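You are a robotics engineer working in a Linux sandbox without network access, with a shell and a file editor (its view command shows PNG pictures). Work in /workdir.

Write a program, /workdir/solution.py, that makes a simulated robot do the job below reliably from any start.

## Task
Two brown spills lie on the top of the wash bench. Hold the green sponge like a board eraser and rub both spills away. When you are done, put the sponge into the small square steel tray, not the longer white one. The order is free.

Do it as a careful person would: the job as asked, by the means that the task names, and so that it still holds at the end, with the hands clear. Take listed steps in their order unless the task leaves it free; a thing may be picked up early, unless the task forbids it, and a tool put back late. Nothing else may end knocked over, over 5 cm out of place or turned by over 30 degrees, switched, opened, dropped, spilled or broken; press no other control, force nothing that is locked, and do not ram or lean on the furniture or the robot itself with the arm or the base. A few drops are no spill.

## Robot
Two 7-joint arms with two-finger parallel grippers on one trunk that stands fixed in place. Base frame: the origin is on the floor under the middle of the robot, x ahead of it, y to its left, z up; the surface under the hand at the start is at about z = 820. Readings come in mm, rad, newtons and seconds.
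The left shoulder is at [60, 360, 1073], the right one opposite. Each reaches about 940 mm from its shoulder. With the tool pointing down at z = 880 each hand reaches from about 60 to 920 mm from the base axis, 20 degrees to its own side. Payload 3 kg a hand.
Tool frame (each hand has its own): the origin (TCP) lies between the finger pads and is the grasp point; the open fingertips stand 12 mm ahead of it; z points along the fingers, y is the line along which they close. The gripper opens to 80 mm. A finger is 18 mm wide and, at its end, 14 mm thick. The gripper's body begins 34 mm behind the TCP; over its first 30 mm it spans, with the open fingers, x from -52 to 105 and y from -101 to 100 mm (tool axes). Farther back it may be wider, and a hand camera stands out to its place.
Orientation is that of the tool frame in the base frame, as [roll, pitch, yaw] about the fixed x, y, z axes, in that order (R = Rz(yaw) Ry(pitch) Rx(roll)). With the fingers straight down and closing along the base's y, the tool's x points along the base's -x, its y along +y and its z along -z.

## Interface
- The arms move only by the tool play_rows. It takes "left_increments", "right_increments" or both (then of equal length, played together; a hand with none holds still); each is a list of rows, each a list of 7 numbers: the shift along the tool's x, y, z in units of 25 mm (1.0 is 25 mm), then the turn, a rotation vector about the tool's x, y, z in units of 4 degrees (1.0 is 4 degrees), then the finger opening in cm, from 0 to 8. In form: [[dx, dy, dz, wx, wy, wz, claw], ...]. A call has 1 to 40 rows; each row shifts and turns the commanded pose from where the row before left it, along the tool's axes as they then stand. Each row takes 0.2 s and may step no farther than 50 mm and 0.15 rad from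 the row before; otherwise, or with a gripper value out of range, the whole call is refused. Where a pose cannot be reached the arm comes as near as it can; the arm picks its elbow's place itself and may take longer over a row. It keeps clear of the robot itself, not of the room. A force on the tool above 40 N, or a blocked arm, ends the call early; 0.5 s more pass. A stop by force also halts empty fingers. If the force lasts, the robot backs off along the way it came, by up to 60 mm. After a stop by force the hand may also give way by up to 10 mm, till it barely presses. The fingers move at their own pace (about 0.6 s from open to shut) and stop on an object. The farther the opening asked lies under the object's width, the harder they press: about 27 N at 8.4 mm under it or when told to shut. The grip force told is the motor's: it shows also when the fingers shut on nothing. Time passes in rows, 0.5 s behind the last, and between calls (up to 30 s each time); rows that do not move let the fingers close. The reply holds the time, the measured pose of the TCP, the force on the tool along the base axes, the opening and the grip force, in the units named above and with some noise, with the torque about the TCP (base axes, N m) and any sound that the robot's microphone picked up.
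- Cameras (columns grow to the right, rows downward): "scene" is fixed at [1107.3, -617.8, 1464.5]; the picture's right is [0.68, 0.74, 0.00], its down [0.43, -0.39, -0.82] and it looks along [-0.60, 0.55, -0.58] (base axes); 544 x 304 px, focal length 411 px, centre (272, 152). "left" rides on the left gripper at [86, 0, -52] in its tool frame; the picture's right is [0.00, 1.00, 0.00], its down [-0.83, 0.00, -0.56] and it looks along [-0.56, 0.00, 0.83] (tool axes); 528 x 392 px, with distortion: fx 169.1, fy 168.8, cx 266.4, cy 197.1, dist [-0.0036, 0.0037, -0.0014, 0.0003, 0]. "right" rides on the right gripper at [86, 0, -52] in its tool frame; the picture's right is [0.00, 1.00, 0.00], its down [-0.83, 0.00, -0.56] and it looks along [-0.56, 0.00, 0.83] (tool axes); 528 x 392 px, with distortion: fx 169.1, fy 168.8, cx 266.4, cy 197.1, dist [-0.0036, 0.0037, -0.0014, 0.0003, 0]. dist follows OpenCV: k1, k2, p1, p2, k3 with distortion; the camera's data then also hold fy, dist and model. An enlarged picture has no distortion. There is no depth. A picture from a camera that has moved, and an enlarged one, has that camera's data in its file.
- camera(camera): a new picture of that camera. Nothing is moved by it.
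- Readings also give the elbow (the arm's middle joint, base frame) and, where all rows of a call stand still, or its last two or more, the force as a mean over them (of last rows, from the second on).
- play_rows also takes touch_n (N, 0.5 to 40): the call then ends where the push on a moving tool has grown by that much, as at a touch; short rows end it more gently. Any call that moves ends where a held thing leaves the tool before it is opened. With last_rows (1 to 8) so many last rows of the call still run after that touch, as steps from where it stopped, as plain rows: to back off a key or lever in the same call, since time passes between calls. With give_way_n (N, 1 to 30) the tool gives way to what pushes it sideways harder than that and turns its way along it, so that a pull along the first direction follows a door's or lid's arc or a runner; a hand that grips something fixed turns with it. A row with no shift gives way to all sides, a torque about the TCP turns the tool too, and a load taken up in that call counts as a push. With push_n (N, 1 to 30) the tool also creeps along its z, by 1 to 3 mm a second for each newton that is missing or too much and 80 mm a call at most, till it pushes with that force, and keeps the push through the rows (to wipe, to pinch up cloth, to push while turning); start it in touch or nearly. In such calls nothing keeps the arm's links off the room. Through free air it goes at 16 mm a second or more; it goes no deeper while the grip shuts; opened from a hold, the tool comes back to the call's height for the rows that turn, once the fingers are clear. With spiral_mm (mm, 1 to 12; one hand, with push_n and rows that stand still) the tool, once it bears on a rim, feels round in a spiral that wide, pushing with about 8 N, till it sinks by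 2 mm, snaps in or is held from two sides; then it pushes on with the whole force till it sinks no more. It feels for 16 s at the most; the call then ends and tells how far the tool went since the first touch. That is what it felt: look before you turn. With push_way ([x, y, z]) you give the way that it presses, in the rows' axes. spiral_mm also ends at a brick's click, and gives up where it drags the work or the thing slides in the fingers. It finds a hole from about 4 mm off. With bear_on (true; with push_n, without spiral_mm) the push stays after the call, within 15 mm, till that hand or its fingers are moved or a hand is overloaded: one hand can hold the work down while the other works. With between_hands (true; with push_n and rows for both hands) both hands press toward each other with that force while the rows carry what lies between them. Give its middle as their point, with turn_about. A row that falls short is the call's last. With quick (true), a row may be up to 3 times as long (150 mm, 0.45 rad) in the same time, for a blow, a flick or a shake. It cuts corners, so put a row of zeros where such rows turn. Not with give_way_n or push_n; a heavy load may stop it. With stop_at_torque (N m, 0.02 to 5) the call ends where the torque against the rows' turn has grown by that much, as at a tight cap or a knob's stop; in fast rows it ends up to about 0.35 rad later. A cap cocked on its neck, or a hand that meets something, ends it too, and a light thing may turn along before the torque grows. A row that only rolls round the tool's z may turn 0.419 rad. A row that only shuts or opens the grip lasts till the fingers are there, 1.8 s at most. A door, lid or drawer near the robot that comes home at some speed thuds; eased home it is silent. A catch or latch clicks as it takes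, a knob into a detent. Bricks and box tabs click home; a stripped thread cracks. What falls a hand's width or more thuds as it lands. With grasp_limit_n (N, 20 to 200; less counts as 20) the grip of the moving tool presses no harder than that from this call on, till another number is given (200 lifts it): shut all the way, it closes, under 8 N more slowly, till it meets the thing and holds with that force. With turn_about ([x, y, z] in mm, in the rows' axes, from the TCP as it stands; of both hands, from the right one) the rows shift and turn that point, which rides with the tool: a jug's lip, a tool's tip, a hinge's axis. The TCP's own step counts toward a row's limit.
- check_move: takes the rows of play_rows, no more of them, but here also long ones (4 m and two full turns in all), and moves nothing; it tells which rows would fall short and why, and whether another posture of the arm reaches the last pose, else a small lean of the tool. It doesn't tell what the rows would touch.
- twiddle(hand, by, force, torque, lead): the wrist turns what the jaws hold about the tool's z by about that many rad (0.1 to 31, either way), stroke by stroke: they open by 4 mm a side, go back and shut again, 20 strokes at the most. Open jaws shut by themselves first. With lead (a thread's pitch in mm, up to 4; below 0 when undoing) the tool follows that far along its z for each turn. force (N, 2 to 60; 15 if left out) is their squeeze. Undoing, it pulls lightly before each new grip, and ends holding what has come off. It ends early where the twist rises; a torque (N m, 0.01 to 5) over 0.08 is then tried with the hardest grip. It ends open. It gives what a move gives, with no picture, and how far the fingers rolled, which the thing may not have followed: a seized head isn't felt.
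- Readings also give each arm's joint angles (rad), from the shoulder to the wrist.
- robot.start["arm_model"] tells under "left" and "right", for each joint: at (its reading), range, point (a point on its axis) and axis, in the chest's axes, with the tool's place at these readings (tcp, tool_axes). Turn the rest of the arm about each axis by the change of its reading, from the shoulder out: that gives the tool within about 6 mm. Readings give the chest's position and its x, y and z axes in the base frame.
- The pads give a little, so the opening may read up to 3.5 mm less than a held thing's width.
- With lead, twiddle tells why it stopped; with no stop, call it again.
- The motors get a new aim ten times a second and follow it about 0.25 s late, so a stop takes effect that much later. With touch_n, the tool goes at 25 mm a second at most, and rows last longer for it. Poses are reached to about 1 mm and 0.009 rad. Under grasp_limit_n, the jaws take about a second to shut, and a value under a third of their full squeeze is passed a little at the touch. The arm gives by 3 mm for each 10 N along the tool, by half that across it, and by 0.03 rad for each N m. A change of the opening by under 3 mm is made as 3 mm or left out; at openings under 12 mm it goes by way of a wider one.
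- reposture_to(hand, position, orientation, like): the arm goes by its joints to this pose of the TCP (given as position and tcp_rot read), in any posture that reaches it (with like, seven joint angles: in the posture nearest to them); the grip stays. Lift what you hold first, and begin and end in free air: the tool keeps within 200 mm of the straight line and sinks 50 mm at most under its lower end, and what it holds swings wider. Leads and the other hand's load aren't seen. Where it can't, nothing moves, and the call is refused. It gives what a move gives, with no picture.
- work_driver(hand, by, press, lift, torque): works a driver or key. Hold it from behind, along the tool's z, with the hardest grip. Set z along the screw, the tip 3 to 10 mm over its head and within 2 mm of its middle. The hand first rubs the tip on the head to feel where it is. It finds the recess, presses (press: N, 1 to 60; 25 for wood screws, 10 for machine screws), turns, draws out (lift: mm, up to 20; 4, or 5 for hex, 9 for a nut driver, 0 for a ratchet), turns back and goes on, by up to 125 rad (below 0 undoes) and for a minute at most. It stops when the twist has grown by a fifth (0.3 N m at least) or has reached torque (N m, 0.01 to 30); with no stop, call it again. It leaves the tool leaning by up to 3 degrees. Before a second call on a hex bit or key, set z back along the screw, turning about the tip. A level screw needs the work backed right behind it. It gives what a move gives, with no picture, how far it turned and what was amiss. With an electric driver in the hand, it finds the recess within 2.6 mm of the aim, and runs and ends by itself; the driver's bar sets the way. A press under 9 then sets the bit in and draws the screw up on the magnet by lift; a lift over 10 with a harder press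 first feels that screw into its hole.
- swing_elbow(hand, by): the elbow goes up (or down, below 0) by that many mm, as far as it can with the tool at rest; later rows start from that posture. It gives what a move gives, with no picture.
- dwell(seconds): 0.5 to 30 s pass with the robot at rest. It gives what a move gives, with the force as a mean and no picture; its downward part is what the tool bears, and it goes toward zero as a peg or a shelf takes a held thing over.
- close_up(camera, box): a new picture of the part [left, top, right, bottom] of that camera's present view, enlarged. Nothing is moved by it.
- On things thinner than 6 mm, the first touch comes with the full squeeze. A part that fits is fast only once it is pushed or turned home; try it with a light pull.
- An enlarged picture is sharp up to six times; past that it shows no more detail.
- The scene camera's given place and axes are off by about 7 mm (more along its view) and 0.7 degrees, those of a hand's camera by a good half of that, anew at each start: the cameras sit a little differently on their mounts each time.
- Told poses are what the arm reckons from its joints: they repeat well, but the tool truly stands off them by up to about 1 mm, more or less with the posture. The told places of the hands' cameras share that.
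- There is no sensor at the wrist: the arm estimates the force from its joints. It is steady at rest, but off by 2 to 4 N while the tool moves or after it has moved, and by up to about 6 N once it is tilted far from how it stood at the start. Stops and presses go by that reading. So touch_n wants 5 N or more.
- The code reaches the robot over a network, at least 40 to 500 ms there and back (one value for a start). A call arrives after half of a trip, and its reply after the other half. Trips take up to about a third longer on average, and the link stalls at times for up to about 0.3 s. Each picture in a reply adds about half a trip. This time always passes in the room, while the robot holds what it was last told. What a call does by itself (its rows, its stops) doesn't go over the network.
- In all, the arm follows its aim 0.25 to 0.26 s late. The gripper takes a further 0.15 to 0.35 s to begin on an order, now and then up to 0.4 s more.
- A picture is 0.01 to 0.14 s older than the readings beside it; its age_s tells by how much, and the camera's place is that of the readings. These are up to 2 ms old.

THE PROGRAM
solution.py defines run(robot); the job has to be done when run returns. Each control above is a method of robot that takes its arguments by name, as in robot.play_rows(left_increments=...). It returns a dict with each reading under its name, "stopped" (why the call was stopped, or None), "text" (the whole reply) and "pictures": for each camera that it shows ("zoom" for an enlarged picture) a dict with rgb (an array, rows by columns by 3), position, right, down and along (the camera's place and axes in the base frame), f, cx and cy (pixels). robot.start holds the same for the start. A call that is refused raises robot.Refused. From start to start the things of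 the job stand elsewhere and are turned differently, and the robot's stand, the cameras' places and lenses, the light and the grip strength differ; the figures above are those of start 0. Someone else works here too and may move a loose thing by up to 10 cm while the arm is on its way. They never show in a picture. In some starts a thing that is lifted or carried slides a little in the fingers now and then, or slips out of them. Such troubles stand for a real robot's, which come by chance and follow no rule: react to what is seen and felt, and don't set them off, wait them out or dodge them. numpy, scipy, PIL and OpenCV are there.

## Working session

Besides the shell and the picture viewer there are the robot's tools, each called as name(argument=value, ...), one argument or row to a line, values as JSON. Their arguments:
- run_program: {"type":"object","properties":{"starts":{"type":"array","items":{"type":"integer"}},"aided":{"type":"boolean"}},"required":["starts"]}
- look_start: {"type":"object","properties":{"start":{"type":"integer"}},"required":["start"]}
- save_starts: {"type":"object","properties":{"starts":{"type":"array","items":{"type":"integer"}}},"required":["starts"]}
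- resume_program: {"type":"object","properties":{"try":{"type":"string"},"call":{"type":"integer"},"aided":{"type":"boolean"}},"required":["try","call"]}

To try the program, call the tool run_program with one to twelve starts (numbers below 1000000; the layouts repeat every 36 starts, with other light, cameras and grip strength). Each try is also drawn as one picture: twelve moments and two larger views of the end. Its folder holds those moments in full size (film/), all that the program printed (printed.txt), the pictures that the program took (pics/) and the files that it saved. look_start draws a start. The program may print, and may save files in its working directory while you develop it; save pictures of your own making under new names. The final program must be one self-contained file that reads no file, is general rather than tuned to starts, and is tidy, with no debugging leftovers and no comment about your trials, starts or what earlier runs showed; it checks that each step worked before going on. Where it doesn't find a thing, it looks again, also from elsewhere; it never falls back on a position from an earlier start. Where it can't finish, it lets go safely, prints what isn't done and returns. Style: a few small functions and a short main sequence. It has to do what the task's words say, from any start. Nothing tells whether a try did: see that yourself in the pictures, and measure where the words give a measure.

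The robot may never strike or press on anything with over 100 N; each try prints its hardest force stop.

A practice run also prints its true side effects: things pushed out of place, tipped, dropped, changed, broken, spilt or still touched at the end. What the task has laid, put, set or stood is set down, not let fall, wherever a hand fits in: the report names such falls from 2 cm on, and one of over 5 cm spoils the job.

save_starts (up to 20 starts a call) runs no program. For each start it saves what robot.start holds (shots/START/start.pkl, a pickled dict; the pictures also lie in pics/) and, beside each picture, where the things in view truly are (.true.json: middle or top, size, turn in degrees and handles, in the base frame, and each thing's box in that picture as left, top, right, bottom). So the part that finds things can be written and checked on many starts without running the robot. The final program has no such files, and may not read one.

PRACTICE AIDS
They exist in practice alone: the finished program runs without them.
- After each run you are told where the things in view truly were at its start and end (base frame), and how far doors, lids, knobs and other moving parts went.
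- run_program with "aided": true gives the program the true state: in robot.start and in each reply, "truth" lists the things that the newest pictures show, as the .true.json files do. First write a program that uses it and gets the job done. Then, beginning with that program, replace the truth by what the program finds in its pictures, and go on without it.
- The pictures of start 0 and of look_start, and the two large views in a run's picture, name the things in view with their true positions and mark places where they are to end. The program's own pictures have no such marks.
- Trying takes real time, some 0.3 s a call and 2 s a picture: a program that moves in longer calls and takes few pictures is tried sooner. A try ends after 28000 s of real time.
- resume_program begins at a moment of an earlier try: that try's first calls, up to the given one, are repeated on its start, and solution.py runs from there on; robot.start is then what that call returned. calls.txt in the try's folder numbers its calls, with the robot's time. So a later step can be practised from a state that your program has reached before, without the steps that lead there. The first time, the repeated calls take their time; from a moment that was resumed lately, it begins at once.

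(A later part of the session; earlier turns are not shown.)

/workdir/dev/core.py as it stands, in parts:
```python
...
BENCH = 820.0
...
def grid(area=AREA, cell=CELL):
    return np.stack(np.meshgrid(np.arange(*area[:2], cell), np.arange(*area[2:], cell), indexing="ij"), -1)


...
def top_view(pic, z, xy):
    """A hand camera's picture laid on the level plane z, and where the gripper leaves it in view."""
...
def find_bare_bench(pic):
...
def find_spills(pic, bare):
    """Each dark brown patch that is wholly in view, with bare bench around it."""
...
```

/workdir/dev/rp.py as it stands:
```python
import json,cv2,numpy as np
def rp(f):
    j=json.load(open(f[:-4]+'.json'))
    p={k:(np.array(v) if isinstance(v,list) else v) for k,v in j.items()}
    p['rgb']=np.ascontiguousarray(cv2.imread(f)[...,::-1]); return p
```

run_program(
  starts=[200,201,202,203,204,205,206,207,208,209,210,211],
)

```text
start 200: the program ran to its end; ended at 227 s after 74 calls; force stops 0; side effects: none; picture: runs/028_start200/film.png
truly, at the start (base frame, mm): sponge middle [500.0, 28.0, 836.0]; drip tray middle [766.0, -432.0, 845.0], turned -104.0 degrees; smeared pump casing middle [827.0, -190.0, 904.0], turned 0.0 degrees
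truly, at the end (base frame, mm): sponge middle [769.0, -429.0, 840.0]; drip tray middle [766.0, -432.0, 845.0], turned -104.0 degrees; ultrasonic bath lid middle [739.0, 600.0, 1003.0], turned to -0.0 degrees (shut 0.0, open 100.0); ultrasonic bath start button middle [633.0, 520.0, 850.0], slid to -0.0 (shut 0.0, open 5.0)
truly, parts that move: ultrasonic bath lid turns from 0 (shut) to 100 (open) degrees: -0 at the start, -0 to -0 on the way, -0 at the end; ultrasonic bath start button slides from 0 (shut) to 5 (open) mm: -0 at the start, -0 to -0 on the way, -0 at the end
Both spills are rubbed away and the sponge lies in the steel tray.

start 201: the program ran to its end; ended at 355 s after 119 calls; force stops 0; side effects: none; picture: runs/028_start201/film.png
truly, at the start (base frame, mm): sponge middle [581.0, -57.0, 836.0]; drip tray middle [589.0, -530.0, 845.0], turned -175.0 degrees; smeared pump casing middle [800.0, -319.0, 904.0], turned 0.0 degrees; ultrasonic bath start button middle [683.0, 520.0, 850.0], slid to -0.0 (shut 0.0, open 5.0)
truly, at the end (base frame, mm): sponge middle [593.0, -532.0, 840.0]; drip tray middle [589.0, -530.0, 845.0], turned -175.0 degrees; ultrasonic bath start button middle [683.0, 520.0, 850.0], slid to -0.0 (shut 0.0, open 5.0); ultrasonic bath lid middle [789.0, 600.0, 1003.0], turned to -0.0 degrees (shut 0.0, open 100.0)
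truly, parts that move: ultrasonic bath start button slides from 0 (shut) to 5 (open) mm: -0 at the start, -0 to -0 on the way, -0 at the end; ultrasonic bath lid turns from 0 (shut) to 100 (open) degrees: -0 at the start, -0 to -0 on the way, -0 at the end
Setback in rubbing away the first spill: the sponge has slid up between the fingers
Setback in rubbing away the second spill: the sponge has slid up between the fingers
Both spills are rubbed away and the sponge lies in the steel tray.

start 202: the program ran to its end; ended at 234 s after 71 calls; force stops 0; side effects: none; picture: runs/028_start202/film.png
truly, at the start (base frame, mm): sponge middle [603.0, -76.0, 836.0]; drip tray middle [779.0, -470.0, 845.0], turned -166.0 degrees; ultrasonic bath start button middle [633.0, 520.0, 850.0], slid to -0.0 (shut 0.0, open 5.0); ultrasonic bath lid middle [739.0, 600.0, 1003.0], turned to -0.0 degrees (shut 0.0, open 100.0); smeared pump casing middle [911.0, -190.0, 904.0], turned 0.0 degrees
truly, at the end (base frame, mm): sponge middle [782.0, -468.0, 840.0]; drip tray middle [779.0, -470.0, 845.0], turned -167.0 degrees; ultrasonic bath lid middle [739.0, 600.0, 1003.0], turned to -0.0 degrees (shut 0.0, open 100.0); ultrasonic bath start button middle [633.0, 520.0, 850.0], slid to -0.0 (shut 0.0, open 5.0)
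truly, parts that move: ultrasonic bath start button slides from 0 (shut) to 5 (open) mm: -0 at the start, -0 to -0 on the way, -0 at the end; ultrasonic bath lid turns from 0 (shut) to 100 (open) degrees: -0 at the start, -0 to -0 on the way, -0 at the end
Both spills are rubbed away and the sponge lies in the steel tray.

start 203: the program ran to its end; ended at 224 s after 71 calls; force stops 0; side effects: none; picture: runs/028_start203/film.png
truly, at the start (base frame, mm): sponge middle [505.0, -136.0, 836.0]; drip tray middle [517.0, -461.0, 845.0], turned -36.0 degrees; smeared pump casing middle [750.0, -359.0, 904.0], turned 0.0 degrees; measuring jug middle [870.0, -539.0, 892.0], turned -90.0 degrees
truly, at the end (base frame, mm): sponge middle [523.0, -459.0, 840.0]; drip tray middle [517.0, -461.0, 845.0], turned -36.0 degrees; ultrasonic bath lid middle [739.0, 600.0, 1003.0], turned to -0.0 degrees (shut 0.0, open 100.0); ultrasonic bath start button middle [633.0, 520.0, 850.0], slid to -0.0 (shut 0.0, open 5.0); smeared pump casing middle [750.0, -359.0, 904.0], turned 0.0 degrees
truly, parts that move: ultrasonic bath lid turns from 0 (shut) to 100 (open) degrees: -0 at the start, -0 to -0 on the way, -0 at the end; ultrasonic bath start button slides from 0 (shut) to 5 (open) mm: -0 at the start, -0 to -0 on the way, -0 at the end
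Both spills are rubbed away and the sponge lies in the steel tray.

start 204: the program ran to its end; ended at 266 s after 90 calls; force stops 0; side effects: none; picture: runs/028_start204/film.png
truly, at the start (base frame, mm): sponge middle [700.0, -134.0, 836.0]; drip tray middle [849.0, -436.0, 845.0], turned 105.0 degrees; smeared pump casing middle [896.0, -190.0, 904.0], turned 0.0 degrees
truly, at the end (base frame, mm): sponge middle [851.0, -437.0, 840.0]; drip tray middle [849.0, -436.0, 845.0], turned 105.0 degrees
truly, parts that move: ultrasonic bath start button slides from 0 (shut) to 5 (open) mm: -0 at the start, -0 to -0 on the way, -0 at the end; ultrasonic bath lid turns from 0 (shut) to 100 (open) degrees: -0 at the start, -0 to -0 on the way, -0 at the end
Both spills are rubbed away and the sponge lies in the steel tray.

start 205: the program ran to its end; ended at 223 s after 72 calls; force stops 0; side effects: none; picture: runs/028_start205/film.png
truly, at the start (base frame, mm): sponge middle [572.0, -134.0, 836.0]; drip tray middle [680.0, -517.0, 845.0], turned -68.0 degrees; smeared pump casing middle [826.0, -240.0, 904.0], turned 0.0 degrees
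truly, at the end (base frame, mm): sponge middle [682.0, -516.0, 840.0]; drip tray middle [680.0, -517.0, 845.0], turned -67.0 degrees; ultrasonic bath lid middle [739.0, 550.0, 1003.0], turned to -0.0 degrees (shut 0.0, open 100.0); ultrasonic bath start button middle [633.0, 470.0, 850.0], slid to -0.0 (shut 0.0, open 5.0)
truly, parts that move: ultrasonic bath lid turns from 0 (shut) to 100 (open) degrees: -0 at the start, -0 to -0 on the way, -0 at the end; ultrasonic bath start button slides from 0 (shut) to 5 (open) mm: -0 at the start, -0 to -0 on the way, -0 at the end
Both spills are rubbed away and the sponge lies in the steel tray.

start 206: the program ran to its end; ended at 257 s after 89 calls; force stops 0; side effects: none; picture: runs/028_start206/film.png
truly, at the start (base frame, mm): sponge middle [627.0, -377.0, 836.0]; drip tray middle [552.0, -573.0, 845.0], turned -52.0 degrees; smeared pump casing middle [800.0, -359.0, 904.0], turned 0.0 degrees
truly, at the end (base frame, mm): sponge middle [555.0, -575.0, 840.0]; drip tray middle [552.0, -573.0, 845.0], turned -52.0 degrees; ultrasonic bath start button middle [683.0, 470.0, 850.0], slid to -0.0 (shut 0.0, open 5.0); ultrasonic bath lid middle [789.0, 550.0, 1003.0], turned to -0.0 degrees (shut 0.0, open 100.0)
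truly, parts that move: ultrasonic bath lid turns from 0 (shut) to 100 (open) degrees: -0 at the start, -0 to -0 on the way, -0 at the end; ultrasonic bath start button slides from 0 (shut) to 5 (open) mm: -0 at the start, -0 to -0 on the way, -0 at the end
Both spills are rubbed away and the sponge lies in the steel tray.

start 207: the program ran to its end; ended at 251 s after 89 calls; force stops 0; side effects: none; picture: runs/028_start207/film.png
truly, at the start (base frame, mm): sponge middle [611.0, -276.0, 836.0]; drip tray middle [839.0, -485.0, 845.0], turned -33.0 degrees
truly, at the end (base frame, mm): sponge middle [830.0, -483.0, 840.0]; drip tray middle [839.0, -485.0, 845.0], turned -33.0 degrees; ultrasonic bath start button middle [733.0, 470.0, 850.0], slid to -0.0 (shut 0.0, open 5.0)
truly, parts that move: ultrasonic bath start button slides from 0 (shut) to 5 (open) mm: -0 at the start, -0 to -0 on the way, -0 at the end; ultrasonic bath lid turns from 0 (shut) to 100 (open) degrees: -0 at the start, -0 to -0 on the way, -0 at the end
Both spills are rubbed away and the sponge lies in the steel tray.

start 208: the program ran to its end; ended at 243 s after 71 calls; force stops 0; side effects: none; picture: runs/028_start208/film.png
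truly, at the start (base frame, mm): sponge middle [553.0, -89.0, 836.0]; drip tray middle [536.0, -406.0, 845.0], turned -87.0 degrees; smeared pump casing middle [750.0, -275.0, 904.0], turned 0.0 degrees
truly, at the end (base frame, mm): sponge middle [538.0, -413.0, 840.0]; drip tray middle [536.0, -406.0, 845.0], turned -87.0 degrees; ultrasonic bath lid middle [739.0, 600.0, 1003.0], turned to -0.0 degrees (shut 0.0, open 100.0); ultrasonic bath start button middle [633.0, 520.0, 850.0], slid to -0.0 (shut 0.0, open 5.0); smeared pump casing middle [750.0, -275.0, 904.0], turned 0.0 degrees
truly, parts that move: ultrasonic bath lid turns from 0 (shut) to 100 (open) degrees: -0 at the start, -0 to -0 on the way, -0 at the end; ultrasonic bath start button slides from 0 (shut) to 5 (open) mm: -0 at the start, -0 to -0 on the way, -0 at the end
Both spills are rubbed away and the sponge lies in the steel tray.

start 209: the program ran to its end; ended at 246 s after 81 calls; force stops 0; side effects: none; picture: runs/028_start209/film.png
truly, at the start (base frame, mm): sponge middle [762.0, -51.0, 836.0]; drip tray middle [537.0, -305.0, 845.0], turned -126.0 degrees; ultrasonic bath lid middle [739.0, 600.0, 1003.0], turned to -0.0 degrees (shut 0.0, open 100.0); ultrasonic bath start button middle [633.0, 520.0, 850.0], slid to -0.0 (shut 0.0, open 5.0)
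truly, at the end (base frame, mm): sponge middle [539.0, -306.0, 840.0]; drip tray middle [537.0, -305.0, 845.0], turned -126.0 degrees; ultrasonic bath lid middle [739.0, 600.0, 1003.0], turned to -0.0 degrees (shut 0.0, open 100.0); ultrasonic bath start button middle [633.0, 520.0, 850.0], slid to -0.0 (shut 0.0, open 5.0)
truly, parts that move: ultrasonic bath lid turns from 0 (shut) to 100 (open) degrees: -0 at the start, -0 to -0 on the way, -0 at the end; ultrasonic bath start button slides from 0 (shut) to 5 (open) mm: -0 at the start, -0 to -0 on the way, -0 at the end
Both spills are rubbed away and the sponge lies in the steel tray.

start 210: the program ran to its end; ended at 214 s after 73 calls; force stops 0; side effects: none; picture: runs/028_start210/film.png
truly, at the start (base frame, mm): sponge middle [492.0, 93.0, 836.0]; drip tray middle [515.0, -430.0, 845.0], turned 79.0 degrees; smeared pump casing middle [706.0, -140.0, 904.0], turned 0.0 degrees; measuring jug middle [826.0, -320.0, 892.0], turned -90.0 degrees
truly, at the end (base frame, mm): sponge middle [518.0, -431.0, 840.0]; drip tray middle [515.0, -430.0, 845.0], turned 79.0 degrees; ultrasonic bath start button middle [633.0, 570.0, 850.0], slid to -0.0 (shut 0.0, open 5.0); ultrasonic bath lid middle [739.0, 650.0, 1003.0], turned to -0.0 degrees (shut 0.0, open 100.0)
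truly, parts that move: ultrasonic bath lid turns from 0 (shut) to 100 (open) degrees: -0 at the start, -0 to -0 on the way, -0 at the end; ultrasonic bath start button slides from 0 (shut) to 5 (open) mm: -0 at the start, -0 to -0 on the way, -0 at the end
Both spills are rubbed away and the sponge lies in the steel tray.

start 211: the program ran to its end; ended at 235 s after 72 calls; force stops 0; side effects: none; picture: runs/028_start211/film.png
truly, at the start (base frame, mm): sponge middle [538.0, -207.0, 836.0]; drip tray middle [562.0, -377.0, 845.0], turned 165.0 degrees; smeared pump casing middle [800.0, -288.0, 904.0], turned 0.0 degrees; ultrasonic bath start button middle [683.0, 520.0, 850.0], slid to -0.0 (shut 0.0, open 5.0); ultrasonic bath lid middle [789.0, 600.0, 1003.0], turned to -0.0 degrees (shut 0.0, open 100.0); draining tray middle [920.0, 2.0, 840.0], turned -90.0 degrees
truly, at the end (base frame, mm): sponge middle [565.0, -375.0, 840.0]; drip tray middle [562.0, -377.0, 845.0], turned 165.0 degrees; ultrasonic bath start button middle [683.0, 520.0, 850.0], slid to -0.0 (shut 0.0, open 5.0); ultrasonic bath lid middle [789.0, 600.0, 1003.0], turned to -0.0 degrees (shut 0.0, open 100.0)
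truly, parts that move: ultrasonic bath start button slides from 0 (shut) to 5 (open) mm: -0 at the start, -0 to -0 on the way, -0 at the end; ultrasonic bath lid turns from 0 (shut) to 100 (open) degrees: -0 at the start, -0 to -0 on the way, -0 at the end
Both spills are rubbed away and the sponge lies in the steel tray.
```

```bash
cd /workdir && cat dev/resid.py && python3 dev/resid.py '028*' && python3 -c "
from PIL import Image; print(Image.open('dev/m.png').size)"; cmp solution.py dev/core.py && echo same
```

```text
"""before / after top views of both spills, plus stretched chroma, one row per run"""
import sys,glob; sys.path.insert(0,'dev')
from rp import *
from core import *
rows=[]
for d in sorted(sum((glob.glob(f'runs/{a}') for a in sys.argv[1:]),[])):
    F=[f for f in sorted(glob.glob(d+'/pics/*_left.png')) if '000_' not in f]
    P=[p for p in map(rp,F) if p['position'][2]>1150]
    a,b=P[0],P[-1]
    S=find_spills(a,find_bare_bench(a))
    m=np.mean([s.middle for s in S],0); xy=grid((m[0]-75,m[0]+75,m[1]-165,m[1]+165),1.25)
    A,B=(top_view(p,BENCH,xy)[0] for p in (a,b))
    c=np.log(cv2.GaussianBlur(B,(0,0),2.5)+8); w=c[...,0]-c[...,2]; w-=np.median(w)
    W=np.repeat(np.clip(128+w*1500,0,255)[...,None],3,-1)
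    peak=max(np.percentile(w[apart(xy,s.middle)<45],99) for s in S)
    im=np.ascontiguousarray(np.hstack([A,B,W])[...,::-1].astype(np.uint8))
    cv2.putText(im,f'{d[5:]} n={len(S)} peak {peak:.3f}',(3,12),0,0.42,(0,255,255),1); rows.append(im)
if len(rows)%2: rows.append(rows[0]*0)
cv2.imwrite('dev/m.png',np.vstack([np.hstack(rows[i:i+2]) for i in range(0,len(rows),2)]))
(1584, 720)
same
```

View /workdir/dev/m.png

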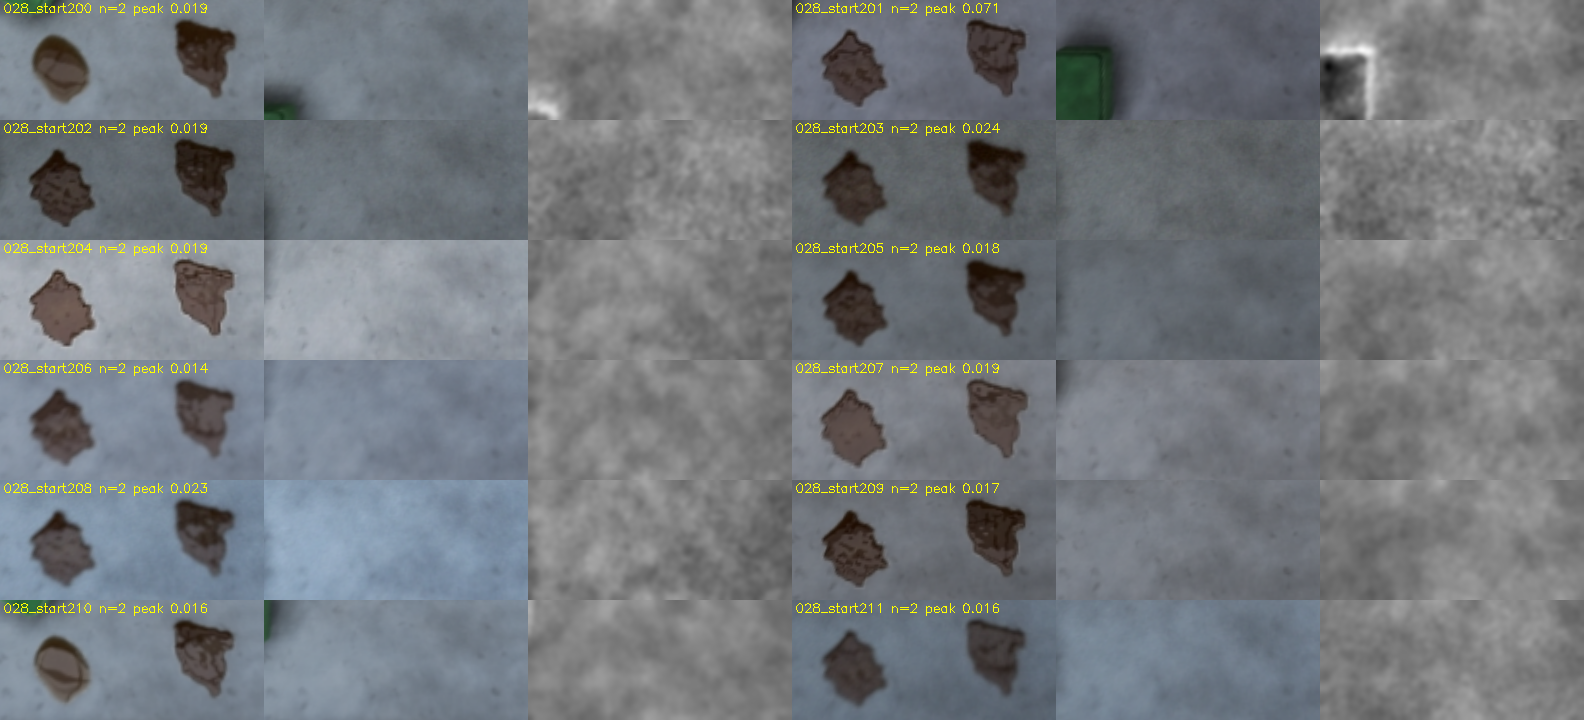

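View /workdir/runs/028_start201/film.png

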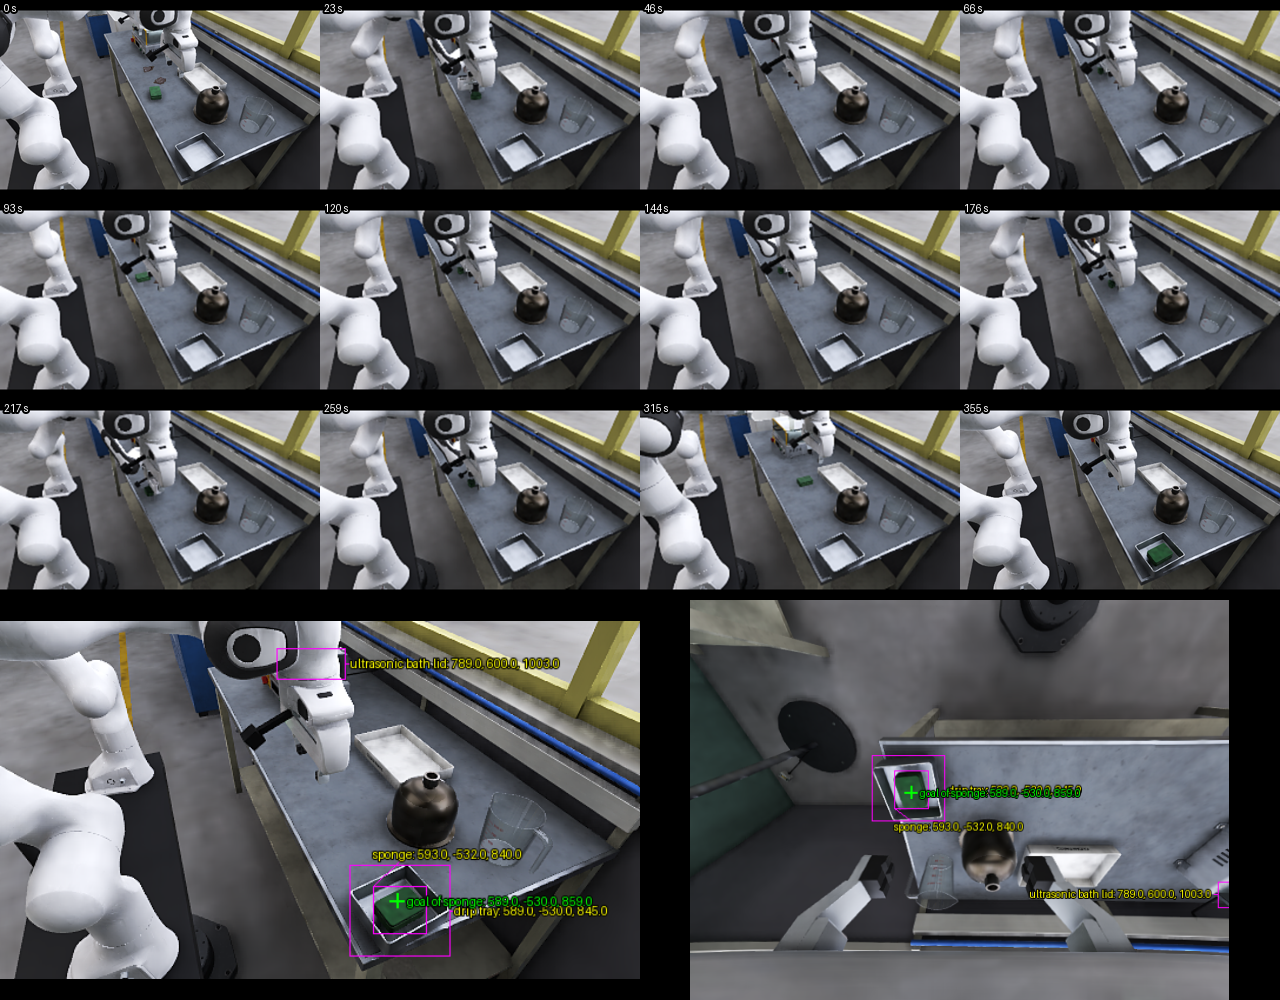

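```bash
cd /workdir && ls runs/028_start201 runs/028_start201/film && cat runs/028_start201/calls.txt | cut -c1-150 | head -130
```

```text
runs/028_start201:
calls.txt
film
film.png
pics
printed.txt
solution.py

runs/028_start201/film:
00_0s.png
01_23s.png
02_46s.png
03_66s.png
04_93s.png
05_120s.png
06_144s.png
07_176s.png
08_217s.png
09_259s.png
10_315s.png
11_355s.png
1 1.9 s play_rows
2 2.2 s camera
3 4.4 s play_rows
4 4.8 s camera
5 9.1 s play_rows
6 13.5 s play_rows
7 13.8 s camera
8 15.2 s play_rows
9 19.0 s play_rows
10 19.4 s camera
11 22.8 s play_rows
12 23.9 s play_rows
13 24.2 s camera
14 29.4 s play_rows
15 29.7 s camera
16 32.4 s play_rows
17 39.1 s play_rows
18 45.7 s play_rows
19 52.4 s play_rows
20 59.0 s play_rows
21 65.7 s play_rows
22 68.5 s play_rows
23 69.6 s play_rows
24 76.5 s play_rows
25 78.4 s play_rows
26 80.6 s play_rows
27 83.8 s play_rows
28 85.5 s play_rows
29 85.8 s camera
30 88.4 s play_rows
31 88.8 s camera
32 93.4 s play_rows
33 96.7 s play_rows
34 97.0 s camera
35 98.3 s play_rows
36 102.2 s play_rows
37 102.5 s camera
38 105.4 s play_rows
39 106.4 s play_rows
40 106.8 s camera
41 110.4 s play_rows
42 110.7 s camera
43 113.3 s play_rows
44 120.1 s play_rows
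45 126.1 s play_rows
46 132.2 s play_rows
47 138.2 s play_rows
48 144.2 s play_rows
49 147.5 s play_rows
50 148.5 s play_rows
51 148.8 s camera
52 151.9 s play_rows
53 152.2 s camera
54 154.8 s play_rows
55 161.5 s play_rows
56 168.6 s play_rows
57 175.6 s play_rows
58 182.7 s play_rows
59 189.7 s play_rows
60 196.7 s play_rows
61 203.8 s play_rows
62 206.7 s play_rows
63 207.7 s play_rows
64 214.5 s play_rows
65 216.5 s play_rows
66 218.8 s play_rows
67 222.4 s play_rows
68 224.1 s play_rows
69 224.4 s camera
70 227.2 s play_rows
71 227.5 s camera
72 232.4 s play_rows
73 236.1 s play_rows
74 236.4 s camera
75 237.7 s play_rows
76 241.6 s play_rows
77 241.9 s camera
78 244.7 s play_rows
79 245.7 s play_rows
80 246.1 s camera
81 249.7 s play_rows
82 250.0 s camera
83 252.7 s play_rows
84 259.2 s play_rows
85 265.2 s play_rows
86 271.3 s play_rows
87 277.3 s play_rows
88 283.4 s play_rows
89 286.6 s play_rows
90 287.7 s play_rows
91 288.0 s camera
92 290.3 s play_rows
93 296.8 s play_rows
94 298.6 s play_rows
95 300.9 s play_rows
96 304.5 s play_rows
97 306.2 s play_rows
98 306.5 s camera
99 309.3 s play_rows
100 309.6 s camera
101 314.5 s play_rows
102 318.2 s play_rows
103 318.5 s camera
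104 319.9 s play_rows
105 323.7 s play_rows
106 324.1 s camera
107 326.7 s play_rows
108 327.8 s play_rows
109 328.1 s camera
110 335.0 s play_rows
111 335.3 s camera
112 336.8 s play_rows
113 343.5 s play_rows
114 345.5 s play_rows
115 347.8 s play_rows
116 349.8 s play_rows
117 351.5 s play_rows
118 351.8 s camera
119 355.2 s play_rows
```

```bash
cd /workdir && ls runs/028_start201/pics/*.png | xargs -n1 basename | tr '\n' ' ' && cat > dev/t14.py <<'EOF'
import sys,glob; sys.path.insert(0,'dev')
from rp import *
from core import *
d=sys.argv[1]
F=[f for f in sorted(glob.glob(d+'/pics/*_left.png')+glob.glob(d+'/pics/*_right.png')) if '000_' not in f]
P=[(f,rp(f)) for f in F]
a=[p for f,p in P if p['position'][2]>1150 and 'left' in f][0]
S=find_spills(a,find_bare_bench(a))
m=np.mean([s.middle for s in S],0); xy=grid((m[0]-75,m[0]+75,m[1]-165,m[1]+165),1.0)
ims=[]
for f,p in P:
    B,seen=top_view(p,BENCH,xy)
    if seen.mean()<0.4: continue
    im=np.ascontiguousarray((B*(0.4+0.6*seen[...,None]))[...,::-1].astype(np.uint8))
    for s in S:
        c=(s.middle-xy[0,0])[::-1].astype(int); cv2.circle(im,tuple(map(int,c)),58,(0,255,255),1)
    cv2.putText(im,f.split('/')[-1],(3,12),0,0.42,(0,255,255),1); ims.append(im)
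while len(ims)%4: ims.append(ims[0]*0)
cv2.imwrite('dev/m.png',np.vstack([np.hstack(ims[i:i+4]) for i in range(0,len(ims),4)]))
EOF
python3 dev/t14.py runs/028_start201
```

```text
000_left.png 000_right.png 000_scene.png 002_left.png 004_right.png 008_left.png 012_left.png 016_left.png 019_left.png 040_left.png 042_right.png 046_left.png 050_left.png 053_left.png 056_left.png 068_left.png 071_left.png 092_left.png 094_right.png 098_left.png 101_left.png 105_left.png 107_left.png 118_left.png 126_left.png 128_right.png 132_right.png 135_right.png 138_right.png 141_right.png 148_right.png 
```

View /workdir/dev/m.png

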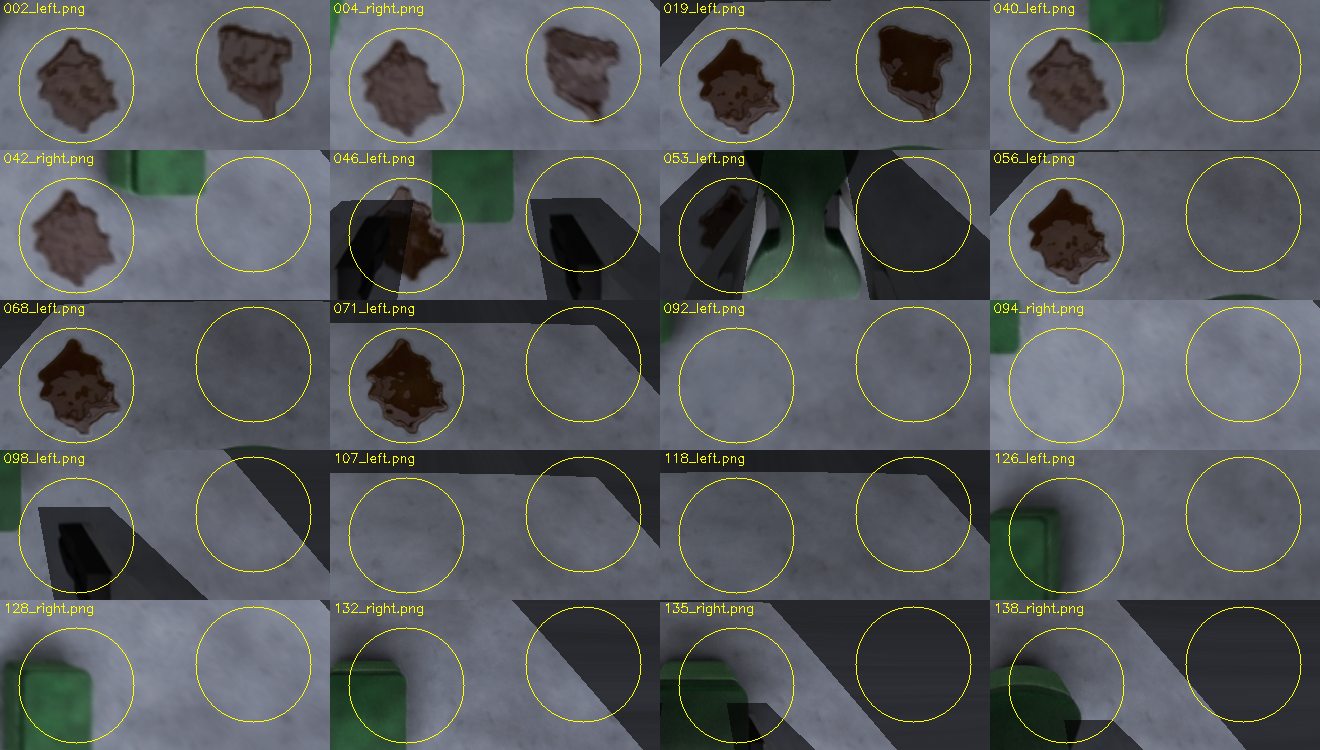

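run_program(
  starts=[212,213,214,215,216,217,218,219,220,221,222,223],
)

```text
start 212: the program ran to its end; ended at 274 s after 82 calls; force stops 0; side effects: none; picture: runs/029_start212/film.png
truly, at the start (base frame, mm): sponge middle [773.0, 25.0, 836.0]; drip tray middle [534.0, -437.0, 845.0], turned -93.0 degrees; ultrasonic bath start button middle [633.0, 470.0, 850.0], slid to -0.0 (shut 0.0, open 5.0); ultrasonic bath lid middle [739.0, 550.0, 1003.0], turned to -0.0 degrees (shut 0.0, open 100.0)
truly, at the end (base frame, mm): sponge middle [537.0, -437.0, 840.0]; drip tray middle [534.0, -437.0, 845.0], turned -93.0 degrees; ultrasonic bath lid middle [739.0, 550.0, 1003.0], turned to -0.0 degrees (shut 0.0, open 100.0); ultrasonic bath start button middle [633.0, 470.0, 850.0], slid to -0.0 (shut 0.0, open 5.0)
truly, parts that move: ultrasonic bath start button slides from 0 (shut) to 5 (open) mm: -0 at the start, -0 to -0 on the way, -0 at the end; ultrasonic bath lid turns from 0 (shut) to 100 (open) degrees: -0 at the start, -0 to -0 on the way, -0 at the end
Both spills are rubbed away and the sponge lies in the steel tray.

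start 213: the program ran to its end; ended at 219 s after 71 calls; force stops 0; side effects: none; picture: runs/029_start213/film.png
truly, at the start (base frame, mm): sponge middle [559.0, -156.0, 836.0]; drip tray middle [517.0, -382.0, 845.0], turned 130.0 degrees; smeared pump casing middle [750.0, -252.0, 904.0], turned 0.0 degrees; draining tray middle [870.0, 38.0, 840.0], turned -90.0 degrees; ultrasonic bath start button middle [633.0, 520.0, 850.0], slid to -0.0 (shut 0.0, open 5.0)
truly, at the end (base frame, mm): sponge middle [520.0, -381.0, 840.0]; drip tray middle [517.0, -382.0, 845.0], turned 130.0 degrees; ultrasonic bath lid middle [739.0, 600.0, 1003.0], turned to -0.0 degrees (shut 0.0, open 100.0); ultrasonic bath start button middle [633.0, 520.0, 850.0], slid to -0.0 (shut 0.0, open 5.0); smeared pump casing middle [750.0, -252.0, 904.0], turned 0.0 degrees
truly, parts that move: ultrasonic bath start button slides from 0 (shut) to 5 (open) mm: -0 at the start, -0 to -0 on the way, -0 at the end; ultrasonic bath lid turns from 0 (shut) to 100 (open) degrees: -0 at the start, -0 to -0 on the way, -0 at the end
Both spills are rubbed away and the sponge lies in the steel tray.

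start 214: the program ran to its end; ended at 231 s after 71 calls; force stops 0; side effects: none; picture: runs/029_start214/film.png
truly, at the start (base frame, mm): sponge middle [570.0, -47.0, 836.0]; drip tray middle [644.0, -385.0, 845.0], turned 10.0 degrees; ultrasonic bath start button middle [683.0, 520.0, 850.0], slid to -0.0 (shut 0.0, open 5.0)
truly, at the end (base frame, mm): sponge middle [647.0, -382.0, 840.0]; drip tray middle [644.0, -385.0, 845.0], turned 10.0 degrees; ultrasonic bath start button middle [683.0, 520.0, 850.0], slid to -0.0 (shut 0.0, open 5.0); ultrasonic bath lid middle [789.0, 600.0, 1003.0], turned to -0.0 degrees (shut 0.0, open 100.0)
truly, parts that move: ultrasonic bath start button slides from 0 (shut) to 5 (open) mm: -0 at the start, -0 to -0 on the way, -0 at the end; ultrasonic bath lid turns from 0 (shut) to 100 (open) degrees: -0 at the start, -0 to -0 on the way, -0 at the end
Both spills are rubbed away and the sponge lies in the steel tray.

start 215: the program ran to its end; ended at 231 s after 72 calls; force stops 0; side effects: none; picture: runs/029_start215/film.png
truly, at the start (base frame, mm): sponge middle [541.0, -175.0, 836.0]; drip tray middle [607.0, -515.0, 845.0], turned 164.0 degrees; smeared pump casing middle [800.0, -255.0, 904.0], turned 0.0 degrees
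truly, at the end (base frame, mm): sponge middle [606.0, -515.0, 840.0]; drip tray middle [607.0, -515.0, 845.0], turned 164.0 degrees; ultrasonic bath start button middle [683.0, 520.0, 850.0], slid to -0.0 (shut 0.0, open 5.0); ultrasonic bath lid middle [789.0, 600.0, 1003.0], turned to -0.0 degrees (shut 0.0, open 100.0)
truly, parts that move: ultrasonic bath start button slides from 0 (shut) to 5 (open) mm: -0 at the start, -0 to -0 on the way, -0 at the end; ultrasonic bath lid turns from 0 (shut) to 100 (open) degrees: -0 at the start, -0 to -0 on the way, -0 at the end
Both spills are rubbed away and the sponge lies in the steel tray.

start 216: the program ran to its end; ended at 251 s after 89 calls; force stops 0; side effects: none; picture: runs/029_start216/film.png
truly, at the start (base frame, mm): sponge middle [740.0, -126.0, 836.0]; drip tray middle [706.0, -364.0, 845.0], turned 100.0 degrees
truly, at the end (base frame, mm): sponge middle [710.0, -366.0, 840.0]; drip tray middle [706.0, -364.0, 845.0], turned 100.0 degrees; ultrasonic bath lid middle [739.0, 600.0, 1003.0], turned to -0.0 degrees (shut 0.0, open 100.0); ultrasonic bath start button middle [633.0, 520.0, 850.0], slid to -0.0 (shut 0.0, open 5.0)
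truly, parts that move: ultrasonic bath lid turns from 0 (shut) to 100 (open) degrees: -0 at the start, -0 to -0 on the way, -0 at the end; ultrasonic bath start button slides from 0 (shut) to 5 (open) mm: -0 at the start, -0 to -0 on the way, -0 at the end
Both spills are rubbed away and the sponge lies in the steel tray.

start 217: the program ran to its end; ended at 222 s after 74 calls; force stops 0; side effects: none; picture: runs/029_start217/film.png
truly, at the start (base frame, mm): sponge middle [742.0, 71.0, 836.0]; drip tray middle [508.0, -365.0, 845.0], turned 32.0 degrees; ultrasonic bath lid middle [739.0, 600.0, 1003.0], turned to -0.0 degrees (shut 0.0, open 100.0); ultrasonic bath start button middle [633.0, 520.0, 850.0], slid to -0.0 (shut 0.0, open 5.0); smeared pump casing middle [840.0, -190.0, 904.0], turned 0.0 degrees
truly, at the end (base frame, mm): sponge middle [505.0, -367.0, 840.0]; drip tray middle [508.0, -365.0, 845.0], turned 32.0 degrees; ultrasonic bath lid middle [739.0, 600.0, 1003.0], turned to -0.0 degrees (shut 0.0, open 100.0); ultrasonic bath start button middle [633.0, 520.0, 850.0], slid to -0.0 (shut 0.0, open 5.0)
truly, parts that move: ultrasonic bath lid turns from 0 (shut) to 100 (open) degrees: -0 at the start, -0 to -0 on the way, -0 at the end; ultrasonic bath start button slides from 0 (shut) to 5 (open) mm: -0 at the start, -0 to -0 on the way, -0 at the end
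Both spills are rubbed away and the sponge lies in the steel tray.

start 218: the program ran to its end; ended at 215 s after 72 calls; force stops 0; side effects: none; picture: runs/029_start218/film.png
truly, at the start (base frame, mm): sponge middle [590.0, 28.0, 836.0]; drip tray middle [604.0, -369.0, 845.0], turned -71.0 degrees; smeared pump casing middle [883.0, -140.0, 904.0], turned 0.0 degrees; ultrasonic bath start button middle [733.0, 570.0, 850.0], slid to -0.0 (shut 0.0, open 5.0)
truly, at the end (base frame, mm): sponge middle [606.0, -370.0, 840.0]; drip tray middle [604.0, -369.0, 845.0], turned -71.0 degrees
truly, parts that move: ultrasonic bath start button slides from 0 (shut) to 5 (open) mm: -0 at the start, -0 to -0 on the way, -0 at the end; ultrasonic bath lid turns from 0 (shut) to 100 (open) degrees: -0 at the start, -0 to -0 on the way, -0 at the end
Both spills are rubbed away and the sponge lies in the steel tray.

start 219: the program ran to its end; ended at 212 s after 71 calls; force stops 0; side effects: none; picture: runs/029_start219/film.png
truly, at the start (base frame, mm): sponge middle [568.0, 33.0, 836.0]; drip tray middle [536.0, -430.0, 845.0], turned 111.0 degrees; smeared pump casing middle [800.0, -287.0, 904.0], turned 0.0 degrees; ultrasonic bath start button middle [683.0, 470.0, 850.0], slid to -0.0 (shut 0.0, open 5.0); ultrasonic bath lid middle [789.0, 550.0, 1003.0], turned to -0.0 degrees (shut 0.0, open 100.0)
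truly, at the end (base frame, mm): sponge middle [540.0, -430.0, 840.0]; drip tray middle [536.0, -430.0, 845.0], turned 111.0 degrees; ultrasonic bath start button middle [683.0, 470.0, 850.0], slid to -0.0 (shut 0.0, open 5.0); ultrasonic bath lid middle [789.0, 550.0, 1003.0], turned to -0.0 degrees (shut 0.0, open 100.0)
truly, parts that move: ultrasonic bath start button slides from 0 (shut) to 5 (open) mm: -0 at the start, -0 to -0 on the way, -0 at the end; ultrasonic bath lid turns from 0 (shut) to 100 (open) degrees: -0 at the start, -0 to -0 on the way, -0 at the end
Both spills are rubbed away and the sponge lies in the steel tray.

start 220: the program ran to its end; ended at 237 s after 72 calls; force stops 0; side effects: none; picture: runs/029_start220/film.png
truly, at the start (base frame, mm): sponge middle [592.0, -203.0, 836.0]; drip tray middle [706.0, -435.0, 845.0], turned -43.0 degrees
truly, at the end (base frame, mm): sponge middle [712.0, -434.0, 840.0]; drip tray middle [706.0, -435.0, 845.0], turned -43.0 degrees; ultrasonic bath start button middle [683.0, 520.0, 850.0], slid to -0.0 (shut 0.0, open 5.0); ultrasonic bath lid middle [789.0, 600.0, 1003.0], turned to -0.0 degrees (shut 0.0, open 100.0)
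truly, parts that move: ultrasonic bath start button slides from 0 (shut) to 5 (open) mm: -0 at the start, -0 to -0 on the way, -0 at the end; ultrasonic bath lid turns from 0 (shut) to 100 (open) degrees: -0 at the start, -0 to -0 on the way, -0 at the end
Both spills are rubbed away and the sponge lies in the steel tray.

start 221: the program ran to its end; ended at 230 s after 71 calls; force stops 0; side effects: none; picture: runs/029_start221/film.png
truly, at the start (base frame, mm): sponge middle [704.0, -58.0, 836.0]; drip tray middle [556.0, -382.0, 845.0], turned 62.0 degrees; smeared pump casing middle [800.0, -322.0, 904.0], turned 0.0 degrees; ultrasonic bath start button middle [683.0, 520.0, 850.0], slid to -0.0 (shut 0.0, open 5.0); ultrasonic bath lid middle [789.0, 600.0, 1003.0], turned to -0.0 degrees (shut 0.0, open 100.0)
truly, at the end (base frame, mm): sponge middle [557.0, -382.0, 840.0]; drip tray middle [556.0, -382.0, 845.0], turned 62.0 degrees; ultrasonic bath start button middle [683.0, 520.0, 850.0], slid to -0.0 (shut 0.0, open 5.0); ultrasonic bath lid middle [789.0, 600.0, 1003.0], turned to -0.0 degrees (shut 0.0, open 100.0)
truly, parts that move: ultrasonic bath start button slides from 0 (shut) to 5 (open) mm: -0 at the start, -0 to -0 on the way, -0 at the end; ultrasonic bath lid turns from 0 (shut) to 100 (open) degrees: -0 at the start, -0 to -0 on the way, -0 at the end
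Both spills are rubbed away and the sponge lies in the steel tray.

start 222: the program ran to its end; ended at 231 s after 71 calls; force stops 0; side effects: none; picture: runs/029_start222/film.png
truly, at the start (base frame, mm): sponge middle [555.0, -65.0, 836.0]; drip tray middle [509.0, -288.0, 845.0], turned -112.0 degrees; smeared pump casing middle [750.0, -238.0, 904.0], turned 0.0 degrees; measuring jug middle [870.0, -418.0, 892.0], turned -90.0 degrees
truly, at the end (base frame, mm): sponge middle [510.0, -291.0, 840.0]; drip tray middle [509.0, -288.0, 845.0], turned -112.0 degrees; ultrasonic bath start button middle [633.0, 570.0, 850.0], slid to -0.0 (shut 0.0, open 5.0); ultrasonic bath lid middle [739.0, 650.0, 1003.0], turned to -0.0 degrees (shut 0.0, open 100.0)
truly, parts that move: ultrasonic bath lid turns from 0 (shut) to 100 (open) degrees: -0 at the start, -0 to -0 on the way, -0 at the end; ultrasonic bath start button slides from 0 (shut) to 5 (open) mm: -0 at the start, -0 to -0 on the way, -0 at the end
Both spills are rubbed away and the sponge lies in the steel tray.

start 223: the program ran to its end; ended at 219 s after 71 calls; force stops 0; side effects: none; picture: runs/029_start223/film.png
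truly, at the start (base frame, mm): sponge middle [530.0, -57.0, 836.0]; drip tray middle [545.0, -279.0, 845.0], turned -40.0 degrees; smeared pump casing middle [787.0, -140.0, 904.0], turned 0.0 degrees; measuring jug middle [907.0, -320.0, 892.0], turned -90.0 degrees; ultrasonic bath start button middle [633.0, 570.0, 850.0], slid to -0.0 (shut 0.0, open 5.0)
truly, at the end (base frame, mm): sponge middle [546.0, -276.0, 840.0]; drip tray middle [545.0, -279.0, 845.0], turned -40.0 degrees; ultrasonic bath start button middle [633.0, 570.0, 850.0], slid to -0.0 (shut 0.0, open 5.0); ultrasonic bath lid middle [739.0, 650.0, 1003.0], turned to -0.0 degrees (shut 0.0, open 100.0)
truly, parts that move: ultrasonic bath start button slides from 0 (shut) to 5 (open) mm: -0 at the start, -0 to -0 on the way, -0 at the end; ultrasonic bath lid turns from 0 (shut) to 100 (open) degrees: -0 at the start, -0 to -0 on the way, -0 at the end
Both spills are rubbed away and the sponge lies in the steel tray.
```

```bash
cd /workdir && python3 dev/resid.py '029*'
```

```text
(no output)
```

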